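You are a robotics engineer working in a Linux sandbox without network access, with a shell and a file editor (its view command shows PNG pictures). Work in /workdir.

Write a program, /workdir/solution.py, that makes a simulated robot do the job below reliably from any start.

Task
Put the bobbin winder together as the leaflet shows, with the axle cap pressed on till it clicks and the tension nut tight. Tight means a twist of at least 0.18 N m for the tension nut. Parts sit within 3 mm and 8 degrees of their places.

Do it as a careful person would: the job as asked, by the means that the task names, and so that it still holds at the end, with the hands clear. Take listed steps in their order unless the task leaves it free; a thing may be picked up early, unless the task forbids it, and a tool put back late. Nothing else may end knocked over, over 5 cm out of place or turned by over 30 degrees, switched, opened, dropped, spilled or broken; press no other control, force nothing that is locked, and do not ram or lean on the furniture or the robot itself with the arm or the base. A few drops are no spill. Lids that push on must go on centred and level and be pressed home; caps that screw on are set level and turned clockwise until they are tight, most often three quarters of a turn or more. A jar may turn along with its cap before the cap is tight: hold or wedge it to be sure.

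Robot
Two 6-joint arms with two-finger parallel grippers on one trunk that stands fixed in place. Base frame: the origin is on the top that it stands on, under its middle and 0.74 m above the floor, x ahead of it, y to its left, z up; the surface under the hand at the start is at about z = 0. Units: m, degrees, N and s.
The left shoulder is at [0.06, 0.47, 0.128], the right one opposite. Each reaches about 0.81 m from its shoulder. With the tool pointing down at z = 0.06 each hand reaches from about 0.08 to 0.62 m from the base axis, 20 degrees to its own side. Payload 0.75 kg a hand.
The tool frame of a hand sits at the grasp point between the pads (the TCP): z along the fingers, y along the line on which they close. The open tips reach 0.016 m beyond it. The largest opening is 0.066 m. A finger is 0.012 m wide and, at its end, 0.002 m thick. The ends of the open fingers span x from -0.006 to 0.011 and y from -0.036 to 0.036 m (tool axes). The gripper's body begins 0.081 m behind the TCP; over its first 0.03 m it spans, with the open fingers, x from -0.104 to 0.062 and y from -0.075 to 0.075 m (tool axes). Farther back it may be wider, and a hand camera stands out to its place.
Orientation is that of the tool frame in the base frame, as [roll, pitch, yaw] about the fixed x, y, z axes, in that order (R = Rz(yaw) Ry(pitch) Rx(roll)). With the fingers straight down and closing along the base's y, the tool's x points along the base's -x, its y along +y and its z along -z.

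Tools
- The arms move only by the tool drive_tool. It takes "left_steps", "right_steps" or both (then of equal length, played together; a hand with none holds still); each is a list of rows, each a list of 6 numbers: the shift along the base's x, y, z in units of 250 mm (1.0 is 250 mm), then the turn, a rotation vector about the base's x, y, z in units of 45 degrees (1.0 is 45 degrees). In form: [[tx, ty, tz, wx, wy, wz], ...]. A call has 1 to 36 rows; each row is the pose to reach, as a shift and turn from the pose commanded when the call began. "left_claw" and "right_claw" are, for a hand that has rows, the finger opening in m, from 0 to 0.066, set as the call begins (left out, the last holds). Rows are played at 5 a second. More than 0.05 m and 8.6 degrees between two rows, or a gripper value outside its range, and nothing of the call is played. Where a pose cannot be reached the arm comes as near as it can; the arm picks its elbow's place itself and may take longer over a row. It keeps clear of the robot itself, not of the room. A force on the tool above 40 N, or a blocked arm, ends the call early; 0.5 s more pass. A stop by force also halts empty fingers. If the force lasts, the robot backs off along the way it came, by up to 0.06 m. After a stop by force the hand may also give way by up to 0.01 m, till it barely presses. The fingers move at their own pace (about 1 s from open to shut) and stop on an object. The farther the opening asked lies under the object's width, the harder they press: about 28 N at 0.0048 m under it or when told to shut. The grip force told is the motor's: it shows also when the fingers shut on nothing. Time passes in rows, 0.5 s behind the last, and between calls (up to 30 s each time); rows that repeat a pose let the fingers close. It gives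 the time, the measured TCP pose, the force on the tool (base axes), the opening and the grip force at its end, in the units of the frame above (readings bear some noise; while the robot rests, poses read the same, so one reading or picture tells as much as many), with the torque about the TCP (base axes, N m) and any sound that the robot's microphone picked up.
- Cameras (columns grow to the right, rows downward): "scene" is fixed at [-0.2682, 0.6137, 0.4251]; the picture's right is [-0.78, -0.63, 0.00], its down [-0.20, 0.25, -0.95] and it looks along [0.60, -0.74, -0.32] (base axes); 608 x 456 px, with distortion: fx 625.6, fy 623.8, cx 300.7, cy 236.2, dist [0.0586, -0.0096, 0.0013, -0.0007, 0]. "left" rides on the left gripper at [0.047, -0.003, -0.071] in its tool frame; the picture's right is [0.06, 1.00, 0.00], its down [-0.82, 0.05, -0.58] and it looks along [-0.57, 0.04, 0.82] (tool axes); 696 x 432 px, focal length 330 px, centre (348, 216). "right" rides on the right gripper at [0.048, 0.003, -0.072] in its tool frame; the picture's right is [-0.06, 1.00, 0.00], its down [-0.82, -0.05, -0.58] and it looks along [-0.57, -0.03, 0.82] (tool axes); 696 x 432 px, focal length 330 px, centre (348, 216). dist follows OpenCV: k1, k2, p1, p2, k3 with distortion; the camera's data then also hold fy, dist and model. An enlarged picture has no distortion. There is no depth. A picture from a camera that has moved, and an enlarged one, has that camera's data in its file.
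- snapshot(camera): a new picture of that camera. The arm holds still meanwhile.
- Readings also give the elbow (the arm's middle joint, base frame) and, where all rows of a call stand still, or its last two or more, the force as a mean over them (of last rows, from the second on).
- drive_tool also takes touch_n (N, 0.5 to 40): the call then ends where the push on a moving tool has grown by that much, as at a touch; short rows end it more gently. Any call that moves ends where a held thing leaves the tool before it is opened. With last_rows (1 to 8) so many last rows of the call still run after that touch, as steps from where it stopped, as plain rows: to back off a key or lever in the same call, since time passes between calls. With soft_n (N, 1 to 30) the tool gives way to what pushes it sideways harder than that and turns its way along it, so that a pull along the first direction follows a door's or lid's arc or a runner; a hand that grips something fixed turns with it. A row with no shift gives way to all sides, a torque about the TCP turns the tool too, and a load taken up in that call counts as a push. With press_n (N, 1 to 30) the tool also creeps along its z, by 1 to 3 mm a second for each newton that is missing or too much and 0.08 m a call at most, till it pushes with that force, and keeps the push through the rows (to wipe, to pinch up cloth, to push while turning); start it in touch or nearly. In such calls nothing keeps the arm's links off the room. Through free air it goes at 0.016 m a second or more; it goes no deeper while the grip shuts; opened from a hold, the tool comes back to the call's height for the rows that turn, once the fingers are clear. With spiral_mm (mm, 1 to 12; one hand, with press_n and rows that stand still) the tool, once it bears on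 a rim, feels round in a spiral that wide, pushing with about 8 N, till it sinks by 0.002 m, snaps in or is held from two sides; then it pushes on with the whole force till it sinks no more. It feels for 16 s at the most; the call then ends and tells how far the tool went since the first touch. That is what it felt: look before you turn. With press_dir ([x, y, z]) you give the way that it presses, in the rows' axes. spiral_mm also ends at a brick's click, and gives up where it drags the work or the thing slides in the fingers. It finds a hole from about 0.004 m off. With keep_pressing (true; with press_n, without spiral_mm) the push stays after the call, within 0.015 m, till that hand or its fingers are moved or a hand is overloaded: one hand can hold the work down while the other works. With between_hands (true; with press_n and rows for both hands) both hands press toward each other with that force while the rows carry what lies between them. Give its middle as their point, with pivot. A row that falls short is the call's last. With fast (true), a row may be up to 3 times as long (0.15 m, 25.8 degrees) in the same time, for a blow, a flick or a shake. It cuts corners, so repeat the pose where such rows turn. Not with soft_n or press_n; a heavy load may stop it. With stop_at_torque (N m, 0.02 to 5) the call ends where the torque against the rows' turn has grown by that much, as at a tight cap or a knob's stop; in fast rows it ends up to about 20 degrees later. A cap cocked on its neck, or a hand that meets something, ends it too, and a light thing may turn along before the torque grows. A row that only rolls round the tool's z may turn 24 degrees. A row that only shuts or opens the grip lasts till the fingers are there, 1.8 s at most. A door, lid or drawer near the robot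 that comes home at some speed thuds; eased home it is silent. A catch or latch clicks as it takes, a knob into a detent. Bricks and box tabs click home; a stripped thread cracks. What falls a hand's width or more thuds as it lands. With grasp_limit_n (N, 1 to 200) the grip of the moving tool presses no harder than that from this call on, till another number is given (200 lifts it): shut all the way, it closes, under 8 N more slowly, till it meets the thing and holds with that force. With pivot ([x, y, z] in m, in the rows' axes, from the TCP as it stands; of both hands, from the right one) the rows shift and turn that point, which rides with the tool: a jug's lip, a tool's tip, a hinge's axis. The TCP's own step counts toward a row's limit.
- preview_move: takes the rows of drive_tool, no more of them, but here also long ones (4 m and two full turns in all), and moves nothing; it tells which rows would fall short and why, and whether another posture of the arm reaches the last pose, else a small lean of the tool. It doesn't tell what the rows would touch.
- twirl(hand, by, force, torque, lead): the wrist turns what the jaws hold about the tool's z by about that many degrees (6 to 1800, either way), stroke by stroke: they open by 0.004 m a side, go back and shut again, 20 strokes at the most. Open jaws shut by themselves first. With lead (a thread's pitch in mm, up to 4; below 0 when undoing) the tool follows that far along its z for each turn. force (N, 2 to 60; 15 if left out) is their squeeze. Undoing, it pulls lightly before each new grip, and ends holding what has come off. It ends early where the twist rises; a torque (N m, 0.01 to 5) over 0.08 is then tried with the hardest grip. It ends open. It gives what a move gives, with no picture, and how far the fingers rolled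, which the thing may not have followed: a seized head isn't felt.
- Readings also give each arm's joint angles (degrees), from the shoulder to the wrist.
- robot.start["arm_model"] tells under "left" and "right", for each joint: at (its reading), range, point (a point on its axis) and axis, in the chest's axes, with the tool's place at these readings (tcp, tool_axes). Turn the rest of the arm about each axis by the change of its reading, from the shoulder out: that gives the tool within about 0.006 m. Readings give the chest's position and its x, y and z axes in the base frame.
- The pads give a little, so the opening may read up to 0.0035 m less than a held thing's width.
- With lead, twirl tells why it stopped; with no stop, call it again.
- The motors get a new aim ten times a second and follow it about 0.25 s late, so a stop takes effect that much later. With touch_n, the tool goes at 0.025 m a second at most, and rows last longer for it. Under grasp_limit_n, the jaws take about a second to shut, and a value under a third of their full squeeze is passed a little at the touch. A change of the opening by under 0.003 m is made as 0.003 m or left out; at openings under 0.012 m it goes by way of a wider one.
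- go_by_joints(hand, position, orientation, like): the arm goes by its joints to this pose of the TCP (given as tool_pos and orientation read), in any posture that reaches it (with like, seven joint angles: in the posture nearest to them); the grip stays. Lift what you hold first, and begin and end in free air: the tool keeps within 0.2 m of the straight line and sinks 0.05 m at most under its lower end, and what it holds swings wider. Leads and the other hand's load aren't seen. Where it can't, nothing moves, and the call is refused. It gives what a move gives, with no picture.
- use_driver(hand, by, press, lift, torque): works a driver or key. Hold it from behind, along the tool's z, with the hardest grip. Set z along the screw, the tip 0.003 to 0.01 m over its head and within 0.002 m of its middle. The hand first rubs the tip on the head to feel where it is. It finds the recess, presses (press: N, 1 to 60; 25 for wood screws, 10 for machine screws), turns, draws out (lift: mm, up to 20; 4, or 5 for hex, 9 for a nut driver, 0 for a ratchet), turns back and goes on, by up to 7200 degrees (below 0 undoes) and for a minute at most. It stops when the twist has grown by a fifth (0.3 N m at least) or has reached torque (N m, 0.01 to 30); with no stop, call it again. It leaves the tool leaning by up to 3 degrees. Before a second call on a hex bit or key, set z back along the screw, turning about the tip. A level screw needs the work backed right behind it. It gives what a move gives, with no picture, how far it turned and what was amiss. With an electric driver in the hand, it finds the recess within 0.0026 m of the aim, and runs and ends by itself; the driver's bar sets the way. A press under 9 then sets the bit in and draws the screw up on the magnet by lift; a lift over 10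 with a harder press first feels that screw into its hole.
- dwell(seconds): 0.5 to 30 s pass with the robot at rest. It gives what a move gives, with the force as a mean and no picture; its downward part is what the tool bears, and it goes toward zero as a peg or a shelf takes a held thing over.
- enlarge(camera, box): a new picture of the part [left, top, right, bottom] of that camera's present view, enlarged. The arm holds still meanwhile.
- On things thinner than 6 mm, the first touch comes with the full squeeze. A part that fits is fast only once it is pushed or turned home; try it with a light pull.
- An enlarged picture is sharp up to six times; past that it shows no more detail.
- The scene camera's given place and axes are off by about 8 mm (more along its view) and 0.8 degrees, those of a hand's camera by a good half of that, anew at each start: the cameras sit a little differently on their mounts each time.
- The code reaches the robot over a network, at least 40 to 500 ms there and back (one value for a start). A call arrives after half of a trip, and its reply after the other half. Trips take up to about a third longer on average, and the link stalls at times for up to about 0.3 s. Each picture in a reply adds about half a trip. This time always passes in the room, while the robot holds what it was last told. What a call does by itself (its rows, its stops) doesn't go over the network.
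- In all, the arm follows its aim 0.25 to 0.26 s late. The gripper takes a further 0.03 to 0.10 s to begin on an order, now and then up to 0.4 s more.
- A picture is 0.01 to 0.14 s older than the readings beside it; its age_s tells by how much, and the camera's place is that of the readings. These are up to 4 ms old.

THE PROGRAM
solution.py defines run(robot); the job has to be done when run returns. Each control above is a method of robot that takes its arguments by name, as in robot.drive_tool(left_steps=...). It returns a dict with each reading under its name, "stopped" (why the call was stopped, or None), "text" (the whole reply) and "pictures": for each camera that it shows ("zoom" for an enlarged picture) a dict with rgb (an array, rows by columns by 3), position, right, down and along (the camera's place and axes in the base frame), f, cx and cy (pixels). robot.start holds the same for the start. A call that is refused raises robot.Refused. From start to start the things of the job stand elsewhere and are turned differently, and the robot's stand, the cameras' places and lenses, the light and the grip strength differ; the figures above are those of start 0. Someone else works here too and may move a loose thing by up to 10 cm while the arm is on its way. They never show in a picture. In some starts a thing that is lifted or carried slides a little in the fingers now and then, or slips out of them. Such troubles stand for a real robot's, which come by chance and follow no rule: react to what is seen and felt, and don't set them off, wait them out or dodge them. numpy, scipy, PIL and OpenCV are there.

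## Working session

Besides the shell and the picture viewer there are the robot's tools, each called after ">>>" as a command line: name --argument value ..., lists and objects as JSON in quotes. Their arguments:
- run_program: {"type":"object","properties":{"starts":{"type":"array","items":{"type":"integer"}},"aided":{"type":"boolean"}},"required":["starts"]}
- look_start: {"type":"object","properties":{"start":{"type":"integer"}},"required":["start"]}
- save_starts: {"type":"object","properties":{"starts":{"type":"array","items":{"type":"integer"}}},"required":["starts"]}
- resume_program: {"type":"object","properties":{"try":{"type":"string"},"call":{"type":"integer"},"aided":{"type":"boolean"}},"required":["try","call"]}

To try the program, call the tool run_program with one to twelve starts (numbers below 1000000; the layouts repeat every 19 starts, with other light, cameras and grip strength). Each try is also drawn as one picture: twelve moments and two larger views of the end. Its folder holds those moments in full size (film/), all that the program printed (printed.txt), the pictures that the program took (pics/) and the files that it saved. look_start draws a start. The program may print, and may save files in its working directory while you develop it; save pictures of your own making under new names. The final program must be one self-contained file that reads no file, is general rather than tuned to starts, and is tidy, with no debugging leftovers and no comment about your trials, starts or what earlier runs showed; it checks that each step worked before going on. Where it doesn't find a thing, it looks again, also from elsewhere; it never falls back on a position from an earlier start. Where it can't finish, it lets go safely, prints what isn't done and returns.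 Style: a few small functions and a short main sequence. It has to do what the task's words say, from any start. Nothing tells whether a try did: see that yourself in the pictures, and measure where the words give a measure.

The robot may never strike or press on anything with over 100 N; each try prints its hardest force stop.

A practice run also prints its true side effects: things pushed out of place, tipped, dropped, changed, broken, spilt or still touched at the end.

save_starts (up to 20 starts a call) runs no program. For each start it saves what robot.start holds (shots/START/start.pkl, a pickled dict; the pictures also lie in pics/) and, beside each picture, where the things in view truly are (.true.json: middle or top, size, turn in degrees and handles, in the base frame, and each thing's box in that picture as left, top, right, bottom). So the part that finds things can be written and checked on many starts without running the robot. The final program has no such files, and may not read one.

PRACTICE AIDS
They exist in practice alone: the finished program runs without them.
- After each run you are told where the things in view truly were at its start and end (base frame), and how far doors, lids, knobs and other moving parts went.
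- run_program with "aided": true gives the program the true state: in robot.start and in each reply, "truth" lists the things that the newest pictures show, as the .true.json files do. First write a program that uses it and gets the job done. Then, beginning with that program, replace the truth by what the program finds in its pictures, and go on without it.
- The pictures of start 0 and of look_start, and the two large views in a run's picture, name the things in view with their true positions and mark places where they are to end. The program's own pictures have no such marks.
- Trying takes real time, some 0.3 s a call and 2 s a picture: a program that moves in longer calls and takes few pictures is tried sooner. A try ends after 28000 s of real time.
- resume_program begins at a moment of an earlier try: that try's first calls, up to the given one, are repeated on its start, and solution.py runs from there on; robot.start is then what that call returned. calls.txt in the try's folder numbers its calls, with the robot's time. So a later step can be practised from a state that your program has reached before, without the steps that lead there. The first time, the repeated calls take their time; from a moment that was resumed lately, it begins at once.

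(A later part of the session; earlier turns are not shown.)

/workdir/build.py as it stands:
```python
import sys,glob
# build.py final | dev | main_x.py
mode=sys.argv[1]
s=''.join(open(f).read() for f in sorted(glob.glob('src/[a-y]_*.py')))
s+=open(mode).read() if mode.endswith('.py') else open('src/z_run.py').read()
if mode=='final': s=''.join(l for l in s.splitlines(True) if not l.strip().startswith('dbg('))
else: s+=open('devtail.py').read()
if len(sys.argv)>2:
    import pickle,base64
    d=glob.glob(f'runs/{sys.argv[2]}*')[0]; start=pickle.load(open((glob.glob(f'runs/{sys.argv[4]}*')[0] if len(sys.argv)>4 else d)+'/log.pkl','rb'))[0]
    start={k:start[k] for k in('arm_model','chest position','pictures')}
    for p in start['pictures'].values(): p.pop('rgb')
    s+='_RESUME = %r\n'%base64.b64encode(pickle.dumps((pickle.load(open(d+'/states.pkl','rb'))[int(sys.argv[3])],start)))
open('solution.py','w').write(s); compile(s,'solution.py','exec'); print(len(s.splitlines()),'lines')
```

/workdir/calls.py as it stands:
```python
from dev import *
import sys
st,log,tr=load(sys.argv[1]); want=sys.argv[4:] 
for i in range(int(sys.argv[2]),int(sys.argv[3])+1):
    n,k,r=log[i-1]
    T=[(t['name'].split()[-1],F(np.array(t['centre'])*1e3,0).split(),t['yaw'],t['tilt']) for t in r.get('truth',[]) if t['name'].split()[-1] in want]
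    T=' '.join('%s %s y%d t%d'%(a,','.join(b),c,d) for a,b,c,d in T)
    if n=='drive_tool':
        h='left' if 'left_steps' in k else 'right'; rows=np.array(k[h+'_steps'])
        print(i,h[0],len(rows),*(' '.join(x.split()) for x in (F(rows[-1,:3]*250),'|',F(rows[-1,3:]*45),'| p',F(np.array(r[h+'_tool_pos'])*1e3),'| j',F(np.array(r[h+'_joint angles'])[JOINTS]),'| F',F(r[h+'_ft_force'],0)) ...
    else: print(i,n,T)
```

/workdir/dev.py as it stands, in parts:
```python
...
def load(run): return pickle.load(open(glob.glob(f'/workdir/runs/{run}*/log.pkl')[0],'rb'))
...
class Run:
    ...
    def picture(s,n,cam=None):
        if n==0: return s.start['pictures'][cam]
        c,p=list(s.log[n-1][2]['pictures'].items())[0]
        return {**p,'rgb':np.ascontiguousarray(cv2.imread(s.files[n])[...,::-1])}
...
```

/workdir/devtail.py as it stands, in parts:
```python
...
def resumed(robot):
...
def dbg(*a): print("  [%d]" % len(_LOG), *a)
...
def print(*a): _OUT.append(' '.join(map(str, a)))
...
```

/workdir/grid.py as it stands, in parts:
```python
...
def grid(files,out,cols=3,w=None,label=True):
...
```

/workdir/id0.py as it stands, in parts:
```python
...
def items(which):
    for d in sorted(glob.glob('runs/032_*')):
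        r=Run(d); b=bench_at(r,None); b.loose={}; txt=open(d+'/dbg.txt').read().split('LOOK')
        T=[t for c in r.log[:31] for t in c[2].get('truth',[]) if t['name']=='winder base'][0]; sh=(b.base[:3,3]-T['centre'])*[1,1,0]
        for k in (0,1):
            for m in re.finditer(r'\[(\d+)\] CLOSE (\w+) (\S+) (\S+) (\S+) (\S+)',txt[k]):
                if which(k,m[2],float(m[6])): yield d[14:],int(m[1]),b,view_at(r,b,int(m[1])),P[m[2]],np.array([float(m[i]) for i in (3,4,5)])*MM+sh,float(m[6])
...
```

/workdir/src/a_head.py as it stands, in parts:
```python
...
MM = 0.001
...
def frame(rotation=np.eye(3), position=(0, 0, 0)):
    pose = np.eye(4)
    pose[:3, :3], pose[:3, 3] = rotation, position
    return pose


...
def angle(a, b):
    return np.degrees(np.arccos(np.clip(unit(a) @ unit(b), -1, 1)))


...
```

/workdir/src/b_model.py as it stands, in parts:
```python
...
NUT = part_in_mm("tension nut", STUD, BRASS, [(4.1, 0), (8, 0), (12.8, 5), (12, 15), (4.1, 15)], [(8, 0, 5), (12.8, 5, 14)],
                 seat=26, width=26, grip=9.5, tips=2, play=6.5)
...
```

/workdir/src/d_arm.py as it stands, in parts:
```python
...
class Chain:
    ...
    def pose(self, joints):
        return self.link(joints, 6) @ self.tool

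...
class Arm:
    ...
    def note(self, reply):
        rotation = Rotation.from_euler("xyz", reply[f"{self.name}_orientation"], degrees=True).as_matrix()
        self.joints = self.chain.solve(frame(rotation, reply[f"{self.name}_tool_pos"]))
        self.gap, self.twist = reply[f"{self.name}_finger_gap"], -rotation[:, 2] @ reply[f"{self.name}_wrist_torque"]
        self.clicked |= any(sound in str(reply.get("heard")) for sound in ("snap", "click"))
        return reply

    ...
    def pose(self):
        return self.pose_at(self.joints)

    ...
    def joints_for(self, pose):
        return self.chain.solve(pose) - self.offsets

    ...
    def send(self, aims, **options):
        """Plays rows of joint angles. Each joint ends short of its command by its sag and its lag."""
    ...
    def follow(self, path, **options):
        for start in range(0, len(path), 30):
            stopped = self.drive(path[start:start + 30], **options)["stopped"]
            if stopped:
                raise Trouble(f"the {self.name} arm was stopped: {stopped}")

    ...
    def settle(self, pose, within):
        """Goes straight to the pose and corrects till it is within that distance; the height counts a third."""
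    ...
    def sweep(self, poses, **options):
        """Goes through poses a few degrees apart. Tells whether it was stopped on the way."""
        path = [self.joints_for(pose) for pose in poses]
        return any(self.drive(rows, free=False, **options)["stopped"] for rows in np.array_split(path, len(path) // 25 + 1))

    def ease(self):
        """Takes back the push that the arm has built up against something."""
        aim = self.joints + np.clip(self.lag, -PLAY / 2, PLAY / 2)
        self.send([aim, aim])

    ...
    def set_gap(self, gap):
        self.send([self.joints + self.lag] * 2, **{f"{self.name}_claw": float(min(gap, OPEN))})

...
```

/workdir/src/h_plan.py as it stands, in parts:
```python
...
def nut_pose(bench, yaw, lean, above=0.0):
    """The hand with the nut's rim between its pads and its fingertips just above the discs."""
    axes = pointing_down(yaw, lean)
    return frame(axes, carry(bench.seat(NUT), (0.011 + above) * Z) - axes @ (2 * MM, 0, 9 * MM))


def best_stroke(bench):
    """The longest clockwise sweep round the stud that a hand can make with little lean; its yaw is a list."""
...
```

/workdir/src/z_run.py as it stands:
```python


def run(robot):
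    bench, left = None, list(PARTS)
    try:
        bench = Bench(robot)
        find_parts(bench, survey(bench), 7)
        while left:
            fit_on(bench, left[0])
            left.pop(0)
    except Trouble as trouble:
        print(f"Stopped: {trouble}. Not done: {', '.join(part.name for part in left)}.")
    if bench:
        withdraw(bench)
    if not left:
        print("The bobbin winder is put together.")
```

```bash
cd /workdir && cat sv.py showfits.py dev.py t11.py t6.py main_drop.py
```

```text
from dev import *
NAMES=dict(zip(PARTS,('tyred spindle', 'crank wheel', 'axle cap', 'tension disc', 'tension disc', 'tension nut', 'brass bobbin', 'spool felt', 'thread spool')))
def bench_at(r,n):
    S=pickle.load(open(r.dir+'/states.pkl','rb')); st=S[n] if n is not None else S[min(k for k in S if S[k]['board'] is not None)]
    b=Bench.__new__(Bench); b.arms=[]; P={p.name:p for p in PARTS}
    for d in st['arms']:
        a=Arm.__new__(Arm); vars(a).update(d); a.load=P.get(d.get('load')); a.lens=r.start['pictures'][a.name]; a.clicked=False; a.mishaps=d.get('mishaps',[])
        a.chain=Chain(r.start['arm_model'][a.name],frame(position=r.start['chest position'])); b.arms.append(a)
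    b.base,b.board,b.loose,b.fitted,b.pegs=st['base'],st['board'],{P[k]:v for k,v in st['loose'].items()},[P[k] for k in st['fitted']],st.get('pegs',[])
    return b
def view_at(r,b,n):
    rep=r.log[n-1][2]; cam=r.log[n-1][1]['camera']; a=b.arms[cam=='right']; a.gap=rep.get(cam+'_finger_gap',a.gap); v=a.view_of(r.picture(n)); v.call=n; return v
def survey_data(name):
    r=Run(name); b=bench_at(r,None); b.loose={}
    ns=[i+1 for i,c in enumerate(r.log[:36]) if c[0]=='snapshot' and c[1]['camera']!='scene'][:14]
    views=[view_at(r,b,n) for n in ns]; T={}
    for c in r.log[:ns[-1]]:
        for t in c[2].get('truth',[]): T[t['name']+(str(round(t['centre'][1],2)) if t['name']=='tension disc' else '')]=t
    return r,b,views,T
RUNS=sorted(os.path.basename(d) for d in glob.glob('/workdir/runs/02[89]_*')+glob.glob('/workdir/runs/030_*'))
import sys
from dev import *
# showfits.py run cols width call[:k]...
r=Run(sys.argv[1]); ims=[]
for w in sys.argv[4:]:
    n0,*k0=map(int,w.split(':')); T=[t for t in r.trace if t[1]==n0 and t[0] in('fit_part','fit_base')]
    for name,n,a,k,res,t in [T[i] for i in k0] if k0 else T:
        a=r.revive(a)
        for v in ([a[0]] if name=='fit_part' else a[0]):
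            o=partial(part_outline,a[1]) if name=='fit_part' else partial(base_outline,fitted=a[4] if len(a)>4 else ())
            im=show(v,o,res[0]); cv2.putText(im,'%d/%d %.2f %d'%(n,v.call,res[1],res[2]),(5,22),0,.7,(0,255,255),2); ims.append(im)
grid(ims[:18],'v/a.png',int(sys.argv[2]),int(sys.argv[3]))
import glob,pickle,os
exec(''.join(open(f).read() for f in sorted(glob.glob('/workdir/src/[a-y]_*.py'))))
from grid import grid
def load(run): return pickle.load(open(glob.glob(f'/workdir/runs/{run}*/log.pkl')[0],'rb'))
def rpose(r,h): return frame(Rotation.from_euler('xyz',r[h+'_orientation'],degrees=True).as_matrix(),r[h+'_tool_pos'])
def mount_of(st,h):
    m=st['arm_model'][h]
    return inverse(frame(Rotation.from_matrix(np.array(m['tool_axes']).T).as_matrix(),st[h+'_tool_pos']))@camera_pose(st['pictures'][h])
_off={}
def offset_of(st,h):
    key=(id(st),h)
    if key not in _off:
        v=mkview(st['pictures'][h],st,h,st[h+'_finger_gap'],False); f=fit_fingers(v,v.tool0,v.gap)
        _off[key]=(inverse(v.camera)@f.pose,st,f.share)
    return _off[key][0]
def mkview(pic,st,h,gap=0.066,mask=True):
    cam=camera_pose(pic); tool=cam@inverse(mount_of(st,h))
    if mask: cam=tool@inverse(offset_of(st,h))
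    v=View(pic,cam,tool,gap)
    if not mask: v.tool0=v.tool; v.tool=None
    return v
def draw(v,pts,scale=1,col=(0,0,255),im=None):
    if im is None: im=cv2.resize(v.rgb[...,::-1],None,fx=scale,fy=scale,interpolation=cv2.INTER_CUBIC)
    for p in pts:
        if np.all(abs(p)<3000): cv2.circle(im,tuple(((p+.5)*scale*16-8).astype(int)),14,col,-1,cv2.LINE_AA,4)
    return im
def show(v,outline,pose,scale=1,hidden=None,**k): return draw(v,v.pixels(placed_outline(v,outline,pose,hidden)[0]),scale,**k)
F=lambda q,n=1:' '.join('%6.*f'%(n,u) for u in np.ravel(q))
def dbg(*a): pass
class Run:
    def __init__(s,name):
        s.dir=sorted(glob.glob(f'/workdir/runs/{name}*'))[0] if not os.path.isdir(name) else name
        s.start,s.log,s.trace=pickle.load(open(s.dir+'/log.pkl','rb'))
        fs=sorted((f for f in glob.glob(s.dir+'/pics/*.png') if not os.path.basename(f).startswith('000')),key=lambda f:int(os.path.basename(f).split('_')[0]))
        ns=[n for n,c in enumerate(s.log,1) if c[2]['pictures']]; s.files=dict(zip(ns,fs))
        if len(ns)!=len(fs): print('picture count',len(ns),len(fs))
    def picture(s,n,cam=None):
        if n==0: return s.start['pictures'][cam]
        c,p=list(s.log[n-1][2]['pictures'].items())[0]
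        return {**p,'rgb':np.ascontiguousarray(cv2.imread(s.files[n])[...,::-1])}
    def view(s,d):
        v=View(s.picture(d['view'],d['cam']),d['camera'],d['tool'],d['gap']); v.call=d['view']; return v
    def revive(s,x):
        if isinstance(x,dict) and 'view' in x: return s.view(x)
        if isinstance(x,dict): return {s.revive(k):s.revive(v) for k,v in x.items()}
        if isinstance(x,str) and x.startswith('part:'): return [p for p in PARTS if p.name==x[5:]][0]
        if isinstance(x,list): return [s.revive(v) for v in x]
        return x
from sv import *
import sys
r=Run(sys.argv[1]); n=int(sys.argv[2]); b=bench_at(r,n); P=[p for p in PARTS if p.name.endswith(sys.argv[3])][0]; pt=np.array([*map(float,sys.argv[4:6]),15])*1e-3
ns=[i+1 for i,c in enumerate(r.log[:32]) if c[0]=='snapshot']; ns=ns[:4]+ns[7:11]
views=[view_at(r,b,k) for k in ns]
def dbg(*a): print(*a)
import dev; dev.dbg=dbg
g,m=table_maps(b,views); s=spots_like(b,P,g,m); print(F(s[:10,:2]*1e3,0))
ims=[]
for v in views[4:]:
    im=np.ascontiguousarray(v.rgb[...,::-1]); cv2.circle(im,tuple(v.pixels(pt).astype(int)),22,(0,255,255),1); ims.append(im)
grid(ims,'v/a.png',2,696)
reach=(P.size+8*MM)/CELL
for q in [pt,*s[1:6]]:
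    i=np.unravel_index(np.linalg.norm(g[...,:2]-q[:2],axis=2).argmin(),g.shape[:2]); o=F(q[:2]*1e3,0)+':'
    for tints,shown in m:
        if shown[i]:
            ar=[np.linalg.norm(tints[i]-tints[i[0]-a,i[1]-c]) if shown[i[0]-a,i[1]-c] else .08 for a,c in circle(0,reach,16)[:,:2].round().astype(int)]
            o+=' [%.2f %.2f %.2f c%.2f]'%(*tints[i],sorted(ar)[1])
    print(o)
ims=[]
for tints,shown in m:
    im=np.clip(128+200*tints[...,2:]*[1,1,1],0,255).astype(np.uint8); im[~shown]=(80,0,0)
    for q in s[1:6]:
        i=np.unravel_index(np.linalg.norm(g[...,:2]-q[:2],axis=2).argmin(),g.shape[:2]); cv2.circle(im,(int(i[1]),int(i[0])),12,(0,255,255),1)
    ims.append(np.ascontiguousarray(im.transpose(1,0,2)[::-1,::-1]))
grid(ims,'v/a.png',3,540)
from lay import *
import time,sys
for n in map(int,sys.argv[1:]) if sys.argv[1:] else range(19):
    b,T=layout(n); b.pegs=[]
    for a in b.arms: a.load=None
    t=time.time(); out=f'{n} '
    for part in PARTS:
        if part in b.loose:
            p=best_plan(b,part,b.loose[part],b.seat(part)); out+=f'| {part.name.split()[-1][:3]} '+(f'{p.arm.name[0]}{p.lean} {p.effort:.1f}' if p else 'NONE'); del b.loose[part]
        b.fitted.append(part)
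        if part is CAP: p=best_press(b); out+=f' P{p.arm.name[0]}{p.lean} {p.effort:.1f}'
        if part is NUT: p=best_stroke(b); out+=f' S{p.arm.name[0]}{p.lean} {len(p.yaw)*7.5-7.5:.0f}'
    print(out,'t %.0f'%(time.time()-t))
_NAMES = dict(zip(PARTS, ('tyred spindle', 'crank wheel', 'axle cap', 'tension disc', 'tension disc', 'tension nut', 'brass bobbin', 'spool felt', 'thread spool')))
def truth_places(bench, parts, since=0):
    T = {}
    for c in _LOG[since:]:
        for t in c[2].get('truth', []):
            T[t['name'] + (str(round(t['centre'][1], 2)) if t['name'] == 'tension disc' else '')] = t
    shift = bench.base[:3, 3] - T['winder base']['centre']
    for part in parts:
        ts = sorted((t for t in T.values() if t['name'] == _NAMES[part]), key=lambda t: t['centre'][1])
        if part in (DISC, UPPER_DISC):
            others = [p[:2, 3] for q, p in bench.places() if q in (DISC, UPPER_DISC)]
            ts = [t for t in ts if all(np.hypot(*(np.array(t['centre']) + shift)[:2] - o) > 0.01 for o in others)]
        if not ts: raise Trouble('no truth for ' + part.name)
        t = ts[0]
        dbg('truth', t)
        R = turn(Z, t['yaw'])
        if t['tilt'] > 5:
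            edge = np.sign(t['centre'][1]) * Y
            R = turn(np.cross(Z, edge), t['tilt'])
        bench.loose[part] = frame(R, (*(np.array(t['centre']) + shift)[:2], t['foot_top_z'][0])) if t['tilt'] <= 5 else frame(R, np.array(t['centre']) + shift * [1, 1, 0] - R @ Z * part.height / 2)
def truths(since):
    T = {}
    for c in _LOG[since:]:
        for t in c[2].get('truth', []):
            T[t['name'] + (str(round(t['centre'][1], 2)) if t['name'] == 'tension disc' else '')] = t
    return T
def close_ups(bench, T):
    shift = (bench.base[:3, 3] - T['winder base']['centre']) * [1, 1, 0]
    for t in T.values():
        if t['name'] in _NAMES.values() and t['centre'][2] > -0.01:
            part = [p for p in PARTS if _NAMES[p] == t['name']][0]
            point = np.array(t['centre']) + shift
            for arm, pose in islice(vantages(bench, point), 2):
                bench.travel(arm, pose); arm.look_at(point, np.hypot(part.radius, part.height / 2) + 0.014)
                dbg('CLOSE', t['name'].split()[-1], F(np.array(t['centre']) * 1e3, 0), t['tilt'])
def run(robot):
    bench = Bench(robot)
    survey(bench)
    truth_places(bench, PARTS)
    close_ups(bench, {k: t for k, t in truths(0).items() if not k.startswith(('crank', 'spool'))})
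    rng = np.random.default_rng(int(abs(bench.base[0, 3]) * 1e7))
    for part in (SPINDLE, CAP, NUT, BOBBIN, SPOOL, DISC, FELT, WHEEL):
        try:
            plan = best_plan(bench, part, bench.loose[part], bench.seat(part))
            if not plan: continue
            take(bench, part, plan); arm = plan.arm
            path = bench.path_to(arm, shifted(frame(arm.pose[:3, :3], bench.seat(part)[:3, 3]), 0.12 * Z))
            k = rng.integers(1, len(path))
            arm.follow(path[:k]); arm.drive(path[k:k + 6], **{arm.name + '_claw': OPEN}); arm.load = None
            arm.rise(0.03)
        except Trouble as e:
            print(part.name, e); arm = plan.arm; arm.load = None; arm.set_gap(OPEN); arm.rise(0.05)
    for arm in bench.arms: arm.set_gap(OPEN)
    n = len(_LOG); dbg('LOOK')
    for arm in bench.arms: look_round(bench, arm)
    close_ups(bench, truths(n))
```

```bash
cd /workdir && cat > t13.py <<'E'
from sv import *
import sys
r=Run(sys.argv[1]); ims=[]
for n in map(int,sys.argv[2:]):
    im=np.ascontiguousarray(r.picture(n)['rgb'][...,::-1]); cv2.putText(im,str(n),(5,22),0,.7,(0,255,255),2); ims.append(im)
grid(ims,'v/a.png',3,520)
E
python3 t13.py 035_start97 50 53 234 237 335 338 46 243 245 2>&1 | tail -3; python3 calls.py 035_start97 238 256 | cut -c1-120
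```

```text
    c,p=list(s.log[n-1][2]['pictures'].items())[0]
        ~~~~~~~~~~~~~~~~~~~~~~~~~~~~~~~~~~~~~~~^^^
IndexError: list index out of range
238 l 30 -38.9 25.6 205.4 | 75.2 -22.4 -134.3 | p 349.3 283.2 310.4 | j 44.4 -17.7 98.2 -20.8 76.5 -136.1 | F 0 1 -6 T 0
239 l 1 -7.1 4.7 -5.3 | 0.4 0.5 0.6 | p 343.2 286.3 312.4 | j 45.0 -18.8 98.8 -21.2 77.2 -135.8 | F 7 -4 4 T -0.14 g 0.0
240 snapshot 
241 l 6 -56.9 -35.2 -1.8 | -0.4 5.3 -0.0 | p 285.0 251.6 307.9 | j 57.3 -18.5 97.7 -21.0 85.7 -125.2 | F 3 -1 -2 T -0.16
242 snapshot 
243 l 8 45.0 33.9 -2.7 | 0.6 29.9 0.6 | p 326.2 284.7 307.7 | j 33.3 -2.8 78.1 2.6 107.8 -145.9 | F -8 4 -7 T 0.12 g 0.0
244 snapshot 
245 l 5 -68.5 3.1 1.7 | -1.0 9.7 -0.5 | p 264.3 288.5 311.4 | j 35.1 -8.4 84.5 9.7 113.7 -141.8 | F 8 -3 5 T -0.08 g 0.0
246 snapshot 
247 l 19 41.5 72.3 -52.9 | 9.2 -9.4 89.5 | p 302.5 359.0 258.5 | j 24.7 -18.1 103.0 -0.1 93.8 -66.7 | F 6 -3 6 T -0.07 g
248 r 19 36.3 71.8 47.5 | -26.7 -25.3 88.5 | p 342.0 -287.3 308.8 | j 44.7 -19.1 99.6 -20.6 76.9 -137.4 | F 3 2 3 T -0.0
249 snapshot 
250 r 6 -57.3 35.3 -0.9 | 0.4 5.6 -0.9 | p 285.8 -252.2 307.0 | j 56.7 -18.2 97.4 -20.3 86.1 -126.8 | F 4 3 2 T 0.16 g 0
251 snapshot 
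252 r 8 43.2 -32.7 -1.9 | -0.4 29.6 0.0 | p 325.4 -284.2 306.3 | j 33.1 -3.0 78.6 3.3 107.4 -147.6 | F -7 -4 -6 T -0.13 
253 snapshot 
254 r 5 -68.6 -4.0 3.0 | 0.6 9.8 0.4 | p 261.6 -288.2 310.0 | j 35.0 -8.4 84.9 10.4 114.0 -143.2 | F 6 4 4 T 0.06 g 0.06
255 snapshot 
256 r 19 43.3 -71.7 -52.1 | -9.7 -9.4 -89.8 | p 301.9 -358.8 258.4 | j 24.2 -18.2 103.1 0.7 93.8 -68.1 | F 5 2 4 T 0.1 g
```

```bash
cd /workdir && python3 t13.py 035_start97 50 53 234 237 335 338 46 242 251 2>&1 | tail -3
```

```text
(no output)
```

View /workdir/v/a.png

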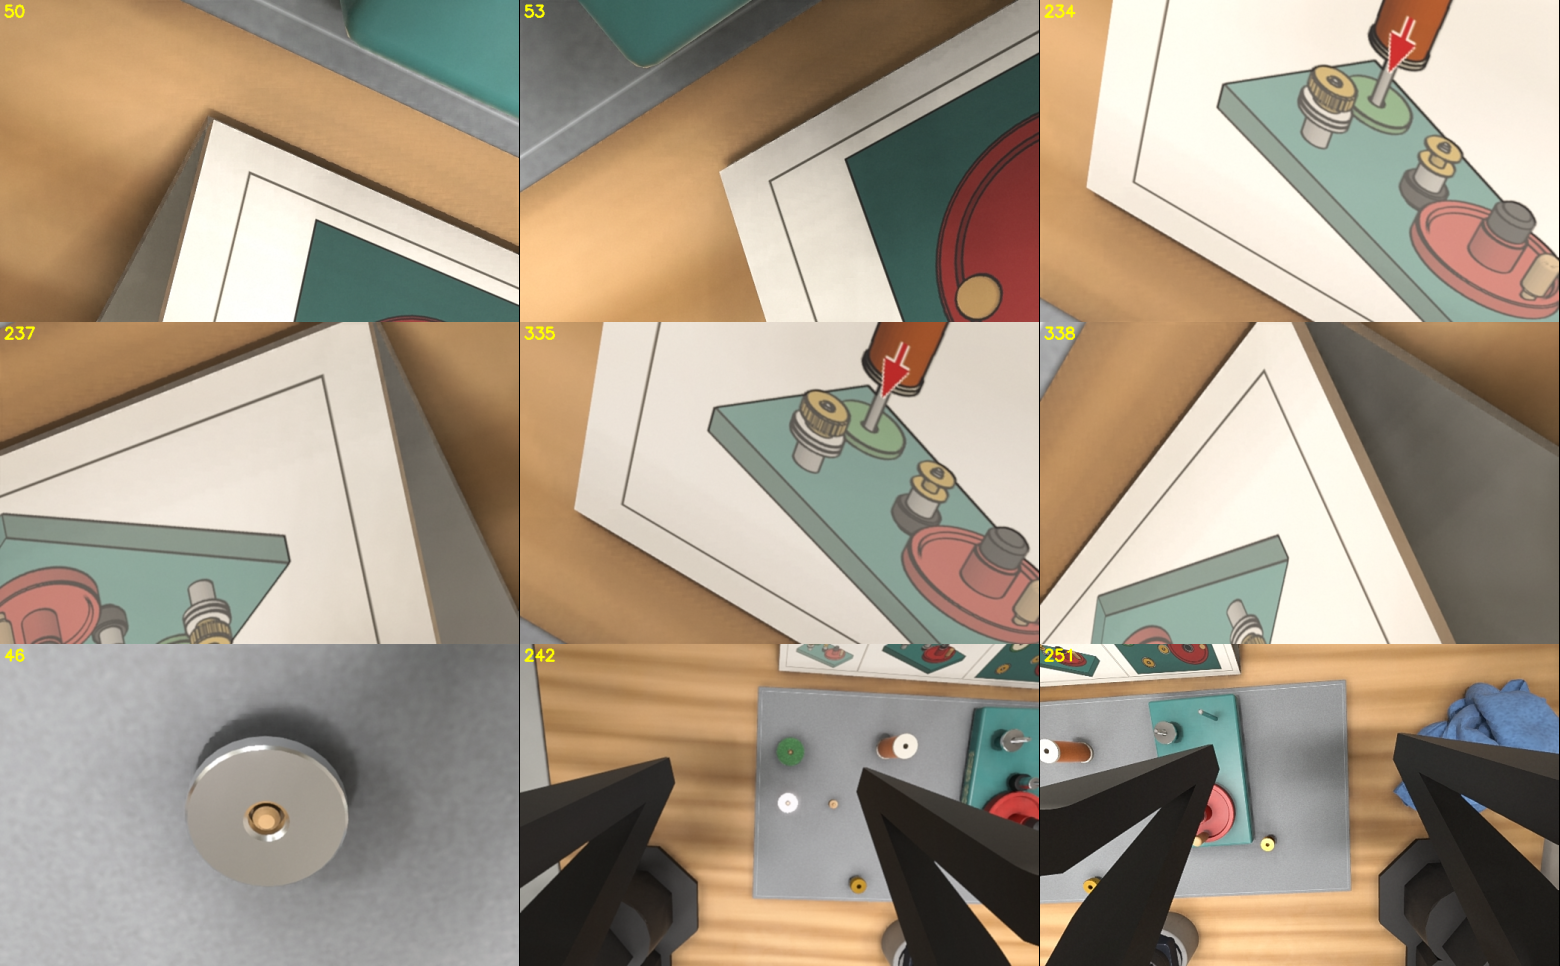

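```bash
cd /workdir && grep -n -E "nut|TROUBLE|look over" runs/035_start83/dbg.txt | grep -v "in hand" | cut -c1-190 | head -50
```

```text
23:  [52] spots tension nut 220 -242 (0.45) 450 -46 (0.30) 480 130 (0.09) 134 -68 (0.08)
24:  [56] identify 220 -242 new bin/1/0.88 nut/9/0.39 sure bin/1/132
26:  [59] identify 450 -46 new nut/0/0.87 sure nut/0/91
27:  [59] FOUND tension nut 447.4 -46.4 13.3 tilt 0.0
110:  [238] PLAN tension nut ('right', np.int64(45), -24, '4.6')
111:  [242] measure tension nut moved -0.4 -0.3 0.8 tilt 0.3 share 0.80 66
112:  [244] measure tension nut moved 0.0 0.0 0.0 tilt 0.0 share 0.00 0
113:the tension nut is not where it was; trying again
114:  [244] TROUBLE the tension nut is not where it was
115:  [265] look over 0.8 1.2 0.6 -0.94 0.24 -0.09 0.93 181
117:  [271] measure tension nut moved -0.9 -4.8 -3.4 tilt 3.7 share 0.24 30
119:  [278] measure tension nut moved -3.6 3.8 -2.0 tilt 4.2 share 0.25 30
120:  [278] spots tension nut 450 -46 (0.44) 220 -256 (0.11) 480 130 (0.10) 550 184 (0.09)
121:  [282] identify 450 -46 new nut/1/0.91 sure nut/1/92
122:  [282] FOUND tension nut 447.5 -46.6 13.4 tilt 0.0
123:  [282] PLAN tension nut ('right', np.int64(45), -24, '7.6')
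124:  [285] measure tension nut moved -0.1 0.2 0.1 tilt 0.4 share 0.85 82
125:  [287] measure tension nut moved 0.0 0.0 0.0 tilt 0.0 share 0.00 0
126:the tension nut is not where it was; trying again
127:  [287] TROUBLE the tension nut is not where it was
128:  [308] look over 3.8 27.3 -27.1 -4.36 -0.62 -0.48 0.93 93
130:  [308] TROUBLE the winder base was not found
131:  [326] look over -0.2 -2.2 1.4 0.17 0.22 0.21 0.99 124
133:  [332] measure tension nut moved 1.4 -5.9 -1.4 tilt 4.0 share 0.14 17
135:  [339] measure tension nut moved -2.2 4.8 -2.4 tilt 5.1 share 0.26 32
136:  [339] spots tension nut 452 -46 (0.32) 208 -248 (0.12) 234 -236 (0.11) 480 130 (0.09)
137:  [343] identify 452 -46 new nut/0/0.87 sure nut/0/90
138:  [343] FOUND tension nut 447.5 -46.3 13.2 tilt 0.0
139:  [343] PLAN tension nut ('left', np.int64(300), -44, '8.3')
140:  [347] measure tension nut moved 0.8 -0.9 1.3 tilt 0.3 share 0.75 101
141:  [349] measure tension nut moved -0.1 -0.1 -0.2 tilt 0.2 share 0.77 111
143:  [355] measure tension nut moved 0.3 -0.2 -0.0 tilt 0.9 share 0.82 93
146:  [360] measure tension nut moved -0.4 0.7 0.1 tilt 0.7 share 0.81 91
148:  [362] measure tension nut moved -0.4 0.5 -0.4 tilt 0.2 share 0.79 88
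153:  [372] measure tension nut moved 0.1 -0.4 0.3 tilt 0.7 share 0.91 49
239:  [556] measure tension nut moved -0.1 -0.9 1.4 tilt 0.3 share 0.86 103
```

```bash
cd /workdir && cat nut.py; for s in 83 85 86 87 88 89 90 94 95 96 101; do python3 nut.py 035_start$s | tail -5 | cut -c1-170; done
```

```text
import sys,glob,re
for d in sys.argv[1:]:
    d=glob.glob(f'runs/{d}*')[0]; print('==',d); line=''
    for l in open(d+'/dbg.txt'):
        w=l.split()
        if len(w)<2: continue
        if w[1]=='STROKE': print(line); print(l.strip()); line=''
        elif w[1]=='stroke': print(line); line=f'{w[0]} f{w[5]} g{w[6]}:'
        elif w[1]=='turn': line+=' '+('*' if w[2]=='True' else '')+str(round(float(w[3])*100))
        elif w[1]=='twist': line+=' t'+str(round(float(w[2])*100))
    print(line)
[488] f0.11 g24.2: 4 4 4 -3 4 3 1 1
[507] f0.08 g25.0: -3 -2 0 -1 -1 2 4 7
[526] f0.12 g24.2: *-42
[537] f0.14 g24.7: t16 t8 t7 t13 t21 t32
[550] f0.12 g24.7: t29
[352] f0.11 g24.5: 3 -4 -4 -1 3 1 0
[370] f0.12 g24.3: -2 2 0 1 -1 2 5
[386] f0.11 g24.7: *-39
[391] f0.07 g24.3: t23 t26
[400] f0.12 g24.6: t17 t22 t33
[461] f0.01 g24.1: 3 -3 0
[470] f0.02 g24.1: 5 -1 2
[478] f0.03 g24.8: 10 *-22
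[485] f0.02 g24.4: t4 t2 t5 t18 t1 t24 t-1 t29
[497] f0.04 g24.4: t18 t15 t11 t5 t8 t17 t23 t30
[351] f0.13 g24.2: -3 2 -2 -4 7 4 3
[369] f0.06 g24.6: 2 -4 -5 0 5 -2 0
[387] f0.09 g24.6: *-36
[393] f0.13 g24.2: t11 t17 t23 t21 t30
[402] f0.09 g24.8: t18 t13 t6 t13 t26
[417] f0.08 g25.1: t-1 t4 t11 t13 t22 t19 t20 t12 t1 t5
[435] f0.06 g25.1: t6 t1 t9 t13 t18 t21 t15 t13 t8 t4
[450] f0.12 g25.1: t6 t1 t6 t12 t18 t16 t16 t18 t6 t2
[464] f0.10 g25.1: t7 t6 t-6 t7 t8 t16 t19 t21 t0 t5
[479] f0.07 g25.1: t6 t1 t-1 t8 t11 t22 t17 t17 t16 t-1
[367] f0.10 g24.5: 4 2 3 -1 -3 3 0 0
[385] f0.08 g24.8: 2 1 0 1 -2 -2 3 -4
[403] f0.10 g24.1: 3 2 5 -5 0 -1 5 *-29
[421] f0.13 g24.1: t29
[426] f0.07 g24.5: t33
[487] f0.12 g24.3: -4 -3 9
[495] f0.11 g24.5: *-27
[506] f0.11 g24.4: t14 t22 t33
[519] f0.11 g24.7: t15 t17 t20 t18 t16 t10 t16 t11 t11 t22
[539] f0.11 g24.4: t39
[384] f0.10 g24.3: 5 -4 -7 -1 3 -2 -1
[399] f0.14 g24.6: 1 8 -4 -1 5 0 5
[417] f0.13 g24.8: -2 6 *-37
[428] f0.14 g24.3: t23 t37
[435] f0.12 g24.3: t19 t33
[420] f0.07 g24.8: -1 0 0 -1 2 2 2 -5
[439] f0.05 g24.1: -1 -4 4 5 -1 3 -5 -2
[455] f0.07 g24.8: 0 0 3 0 3 2 12 37
[471] f0.10 g24.8: t12 t6 t24 t37
[483] f0.14 g24.8: t9 t15 t26
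[394] f0.10 g24.7: 0 -3 4 -3 0 -1 2
[410] f0.09 g24.7: 2 -1 -2 3 -3 -1 -3
[426] f0.10 g24.4: 6 20
[436] f0.14 g24.7: t21 t16 t6 t8 t6 t22 t24 t30
[449] f0.09 g24.7: t15 t11 t9 t-15 t6 t14 t30
[401] f0.10 g24.8: 2 -1 4 1 -3 -2 4
[418] f0.09 g24.8: 4 1 -1 1 -4 -2 6
[436] f0.08 g24.5: *-38
[441] f0.13 g24.2: t33
[446] f0.04 g24.2: t44
```

```bash
cd /workdir && python3 nut.py 035_start88 | cut -c1-170; grep -A12 -E "^\s+\[(435|450)\] stroke" runs/035_start88/dbg.txt | cut -c1-100; python3 - <<'E'
import pickle
st,log,tr=pickle.load(open('runs/035_start88/log.pkl','rb'))
for n in (435,438,441): 
    r=log[n-1][2]; print({k:v for k,v in r.items() if 'grasp_force' in k or 'gap' in k})
E
python3 showfits.py 035_start83 2 600 242 244 285 287
```

```text
== runs/035_start88

[258] STROKE left 0 97.5 42

[274] f0.12 g23.4: -6 -4 5 0 0 4 3
[290] f0.06 g24.5: 4 2 -4 -1 2 3 3
[303] f0.07 g24.5: -1 -2 3 0 0 2 -3
[319] f0.05 g24.9: 1 3 5 1 5 1 -1
[337] f0.11 g24.7: 0 1 2 -1 1 4 1
[352] f0.08 g24.7: -1 -5 1 -2 2 -1 2
[370] f0.10 g24.9: -1 -3 -1 3 0 0 5
[386] f0.12 g27.7: 2 -5 -1 -1 24
[397] f0.09 g25.1: t0 t8 t14 t17 t20 t15 t20 t16 t4 t6
[417] f0.08 g25.1: t-1 t4 t11 t13 t22 t19 t20 t12 t1 t5
[435] f0.06 g25.1: t6 t1 t9 t13 t18 t21 t15 t13 t8 t4
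[450] f0.12 g25.1: t6 t1 t6 t12 t18 t16 t16 t18 t6 t2
[464] f0.10 g25.1: t7 t6 t-6 t7 t8 t16 t19 t21 t0 t5
[479] f0.07 g25.1: t6 t1 t-1 t8 t11 t22 t17 t17 t16 t-1
  [435] stroke 0.5 0.7 2.3 0.06 25.1
  [436]    twist 0.06 24.9 0.3 0.2 2.1
  [437]    twist 0.01 24.5 0.1 0.2 1.7
  [438]    twist 0.09 24.5 -0.0 0.5 1.7
  [439]    twist 0.13 24.3 -0.0 0.1 1.7
  [440]    twist 0.18 24.5 -0.1 -0.4 1.4
  [441]    twist 0.21 24.5 -0.3 -0.8 1.4
  [442]    twist 0.15 24.7 -0.8 -1.6 1.2
  [443]    twist 0.13 24.7 -1.2 -2.0 1.2
  [444]    twist 0.08 24.5 -2.0 -2.3 1.1
  [445]    twist 0.04 24.1 -2.5 -2.7 1.1
  [450] stroke 0.4 0.2 0.1 0.12 25.1
  [451]    twist 0.06 25.1 0.2 -0.4 0.1
  [452]    twist 0.01 24.5 -0.0 -0.6 0.3
  [453]    twist 0.06 24.5 -0.2 -0.8 0.2
  [454]    twist 0.12 24.3 -0.2 -0.2 0.2
  [455]    twist 0.18 24.3 -0.3 -0.0 0.3
  [456]    twist 0.16 24.5 -0.3 -0.0 0.5
  [457]    twist 0.16 24.7 -0.6 -0.5 0.4
  [458]    twist 0.18 24.9 -1.0 -1.0 0.5
  [459]    twist 0.06 24.7 -1.6 -1.9 0.3
  [460]    twist 0.02 24.3 -2.2 -2.1 0.4
  [464] stroke 0.4 0.0 -0.3 0.10 25.1
  [465]    twist 0.07 25.1 0.4 1.0 -0.1
{'left_finger_gap': 0.0251, 'left_grasp_force': 20.3, 'right_finger_gap': 0.0659, 'right_grasp_force': 0.0}
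{'left_finger_gap': 0.0245, 'left_grasp_force': 20.0, 'right_finger_gap': 0.0659, 'right_grasp_force': 0.0}
{'left_finger_gap': 0.0245, 'left_grasp_force': 20.1, 'right_finger_gap': 0.0659, 'right_grasp_force': 0.0}
```

View /workdir/v/a.png

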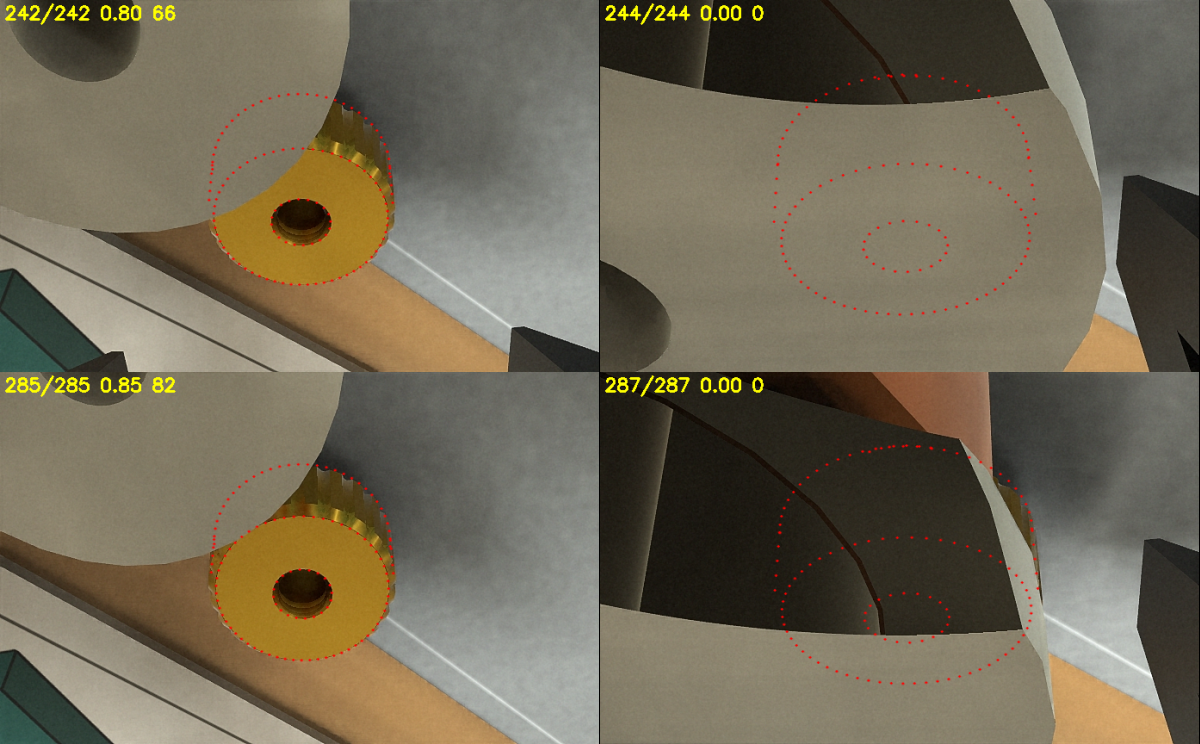

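```bash
cd /workdir; python3 - <<'E'
import pickle,glob
for d in sorted(glob.glob('runs/03[3-5]_*')):
    st,log,tr=pickle.load(open(d+'/log.pkl','rb'))
    g=[max(c[2].get(h+'_grasp_force',0) for c in log) for h in('left','right')]
    pk=[float(l.split()[2]) for l in open(d+'/dbg.txt') if len(l.split())>2 and l.split()[1]=='twist']
    print(d[5:],g,max(pk,default=0),len(pk))
E
python3 - <<'E'
import pickle,glob
for d in sorted(glob.glob('/workdir/runs/030_*'))[:1]:
    st,log,tr=pickle.load(open(d+'/log.pkl','rb'))
    for c in log[::-1]:
        t=[t for t in c[2].get('truth',[]) if 'nut' in t['name']]
        if t: print(t); break
E
```

```text
033_start57 [33.9, 33.6] 0.25 13
033_start59 [31.5, 31.8] 0 0
033_start65 [33.8, 33.7] 0.28 17
033_start71 [33.5, 33.8] 0.38 2
034_start72 [31.7, 31.7] 0.39 2
034_start73 [30.8, 30.9] 0.28 3
034_start74 [33.7, 33.9] 0.33 2
034_start75 [29.8, 29.5] 0.34 104
034_start77 [29.8, 29.7] 0.29 69
034_start78 [33.8, 33.9] 0.34 4
034_start79 [33.7, 33.7] 0.27 21
034_start80 [33.9, 33.8] 0.34 21
034_start81 [29.7, 30.1] 0.26 6
034_start82 [34.0, 33.7] 0.45 60
034_start83 [0.2, 0.2] 0 0
034_start84 [33.9, 33.7] 0.22 12
035_start101 [33.7, 33.8] 0.44 2
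035_start83 [33.6, 33.8] 0.32 17
035_start85 [32.6, 32.7] 0.33 5
035_start86 [33.7, 33.7] 0.3 36
035_start87 [33.6, 34.1] 0.3 10
035_start88 [20.9, 20.6] 0.22 60
035_start89 [27.7, 27.8] 0.33 2
035_start90 [30.7, 30.8] 0.39 24
035_start94 [33.8, 33.5] 0.37 4
035_start95 [33.5, 33.7] 0.37 7
035_start96 [30.7, 30.8] 0.3 15
035_start97 [29.4, 29.4] 0 0
[{'name': 'tension nut', 'centre': [0.297, -0.039, 0.059], 'size': [0.026, 0.026, 0.015], 'yaw': -69.0, 'tilt': 0, 'foot_top_z': [0.052, 0.067]}]
```

```bash
cd /workdir && python3 calls.py 035_start88 380 398 | cut -c1-175; sed -n 383,387p runs/035_start88/calls.txt | cut -c1-150
cat > main_nut.py <<'E'
def run(robot):
    bench = resumed(robot)
    _, arm, yaws, lean = best_stroke(bench)
    stroke = [nut_pose(bench, yaw, lean) for yaw in yaws]
    def yaw(tag):
        r = robot.snapshot(camera=arm.name)
        t = [t for t in r.get('truth', []) if 'nut' in t['name']]; b = [t for t in r.get('truth', []) if 'base' in t['name']]
        print(tag, t and (t[0]['yaw'], t[0]['centre']), b and b[0]['yaw'], 'twist %.2f' % arm.twist, 'gap %.1f' % (arm.gap * 1e3), 'grip', r.get('left_grasp_force'))
    def regrip(k=0, above=0.0, aside=(0, 0, 0), **opt):
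        arm.ease(); arm.set_gap(NUT.width + 0.012)
        reached = min(range(len(yaws)), key=lambda k: angle(stroke[k][:3, 1], arm.pose[:3, 1]))
        if reached > k: arm.follow([arm.joints_for(pose) for pose in stroke[k:reached + 1][::-1]])
        arm.settle(nut_pose(bench, yaws[k], lean, above) @ frame(position=aside), 0.8 * MM)
        arm.send([arm.joints + arm.lag] * 8, left_claw=0.0, **opt)
    yaw('start')
    regrip(grasp_limit_n=5); yaw('gripped light')
    for k in range(0, 40, 5):
        arm.sweep(stroke[k + 1:k + 6]); yaw('light %d' % k)
    regrip(grasp_limit_n=10)
    for k in range(0, 10, 5):
        arm.sweep(stroke[k + 1:k + 6]); yaw('10 N %d' % k)
    regrip(grasp_limit_n=200); yaw('full')
    for by in range(6, 34, 3):
        arm.sweep([nut_pose(bench, yaws[0] - by, lean)]); yaw('step %d' % by)
    regrip(); arm.sweep([nut_pose(bench, yaws[0] - by, lean) for by in range(2, 50, 2)]); yaw('slow')
    regrip(); arm.sweep(stroke[1:7]); yaw('quick')
    regrip(); arm.sweep(stroke[1:13]); yaw('quick long')
    regrip(10); arm.sweep(stroke[11:17]); yaw('quick elsewhere')
    regrip(); arm.sweep(stroke[3:10:3], fast=True); yaw('fast')
    regrip(above=2 * MM); arm.sweep(stroke[1:7]); yaw('quick high')
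    for x in (-2, 2):
        regrip(aside=(x * MM, 0, 0)); arm.sweep([p @ frame(position=(x * MM, 0, 0)) for p in stroke[1:7]]); yaw('quick aside %d' % x)
    regrip(5); r = robot.twirl(hand='left', by=90, force=60, torque=0.4); arm.note(r); print(r['text'][:300]); yaw('twirl')
E
python3 build.py main_nut.py 035_start88 385
```

```text
380 l 30 1.7 0.3 -9.5 | 8.5 0.9 -142.3 | p 378.2 45.4 65.8 | j 54.1 39.4 61.4 -2.6 79.3 62.3 | F 0 0 1 T -0.1 g 0.0386 
381 l 13 5.3 3.8 14.4 | -6.5 -1.2 90.6 | p 382.8 50.6 69.4 | j 53.5 38.3 62.9 -3.0 78.2 152.6 | F 7 -10 -0 T -0.12 g 0.0386 
382 l 1 -6.3 -6.9 -8.2 | 0.4 0.9 -0.7 | p 379.8 47.1 71.3 | j 54.0 38.3 62.5 -3.0 78.4 153.2 | F -8 12 -1 T -0.1 g 0.0386 
383 l 1 1.0 5.8 -5.4 | 0.7 0.6 -0.3 | p 378.3 46.0 69.5 | j 54.1 38.4 62.5 -2.6 78.4 152.7 | F -0 -0 4 T 0.08 g 0.0386 
384 l 1 1.1 1.6 -0.4 | 0.3 -0.1 0.1 | p 378.6 47.8 68.2 | j 54.0 38.5 62.8 -2.8 78.4 152.6 | F 2 -3 4 T 0.11 g 0.0386 
385 l 1 0.3 0.0 0.4 | -0.1 -0.0 0.6 | p 379.3 48.1 66.8 | j 54.0 38.5 62.9 -3.0 78.2 153.0 | F 3 -4 3 T -0.11 g 0.0386 
386 l 2 0.0 0.1 0.0 | 0.0 0.0 0.0 | p 379.6 49.2 66.5 | j 53.8 38.5 62.9 -2.8 78.3 153.0 | F -2 2 1 T 0.02 g 0.0277 
387 l 7 0.5 -5.7 5.2 | 1.9 -0.2 -46.1 | p 381.6 48.5 67.6 | j 53.8 38.9 62.1 -3.0 78.8 107.8 | F -9 13 -3 T 0.13 g 0.0245 
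388 l 6 0.5 -3.4 11.3 | 1.6 -0.9 -44.8 | p 381.8 48.9 68.1 | j 53.7 38.9 61.9 -2.8 79.0 62.6 | F -8 12 -11 T 0.06 g 0.0245 
389 l 6 -1.0 -0.8 -11.6 | 3.7 0.1 -44.9 | p 381.5 47.4 67.7 | j 53.8 39.4 61.1 -2.7 79.7 18.0 | F -9 14 -2 T 0.1 g 0.0245 
390 l 6 -1.2 -0.6 0.3 | 2.5 -0.3 -44.9 | p 380.1 46.3 67.5 | j 53.8 39.6 60.9 -2.5 79.9 -27.0 | F -5 8 1 T 0.1 g 0.0245 
391 l 6 -2.3 2.8 7.1 | 2.5 -0.7 -45.0 | p 377.8 46.0 67.3 | j 54.1 39.2 61.5 -2.7 79.5 -71.5 | F 6 -9 -1 T 0.36 g 0.0245 
392 l 2 0.3 1.6 -3.2 | 0.5 0.6 1.0 | p 377.8 46.0 67.3 | j 54.1 39.1 61.6 -2.7 79.4 -71.7 | F 0 -1 -4 T 0.04 g 0.0245 
393 l 2 -0.0 0.0 -0.0 | 0.0 0.0 0.0 | p 377.8 46.0 67.4 | j 54.1 39.1 61.6 -2.7 79.4 -71.7 | F 2 -4 -1 T -0.01 g 0.0376 
394 l 30 1.6 2.5 3.2 | 8.0 -0.7 -142.5 | p 378.1 47.4 67.9 | j 54.0 38.5 62.7 -2.5 78.4 144.8 | F 9 -13 -2 T -0.13 g 0.0376 
395 l 1 3.3 -1.4 5.0 | -0.8 -0.6 7.9 | p 379.2 47.4 70.7 | j 53.9 38.5 62.2 -2.7 78.9 152.9 | F -1 1 -4 T -0.09 g 0.0376 
396 l 1 -1.5 3.0 -6.0 | 0.6 0.4 -0.7 | p 379.9 47.8 69.2 | j 53.9 38.4 62.6 -3.0 78.4 152.7 | F 7 -12 -0 T 0.1 g 0.0376 
397 l 2 0.0 0.1 0.0 | 0.0 0.0 0.0 | p 379.6 47.9 68.7 | j 53.9 38.4 62.8 -2.9 78.2 152.6 | F 8 -12 0 T 0.11 g 0.0251 
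398 l 1 0.5 -1.7 -7.7 | 0.7 0.7 -5.9 | p 379.5 47.8 68.7 | j 53.9 38.4 62.8 -2.8 78.2 147.2 | F -7 9 -0 T 0.11 g 0.0245 
383 799.1 s drive_tool
384 800.4 s drive_tool
385 801.6 s drive_tool
386 803.3 s drive_tool
387 807.0 s drive_tool
1735 lines
```

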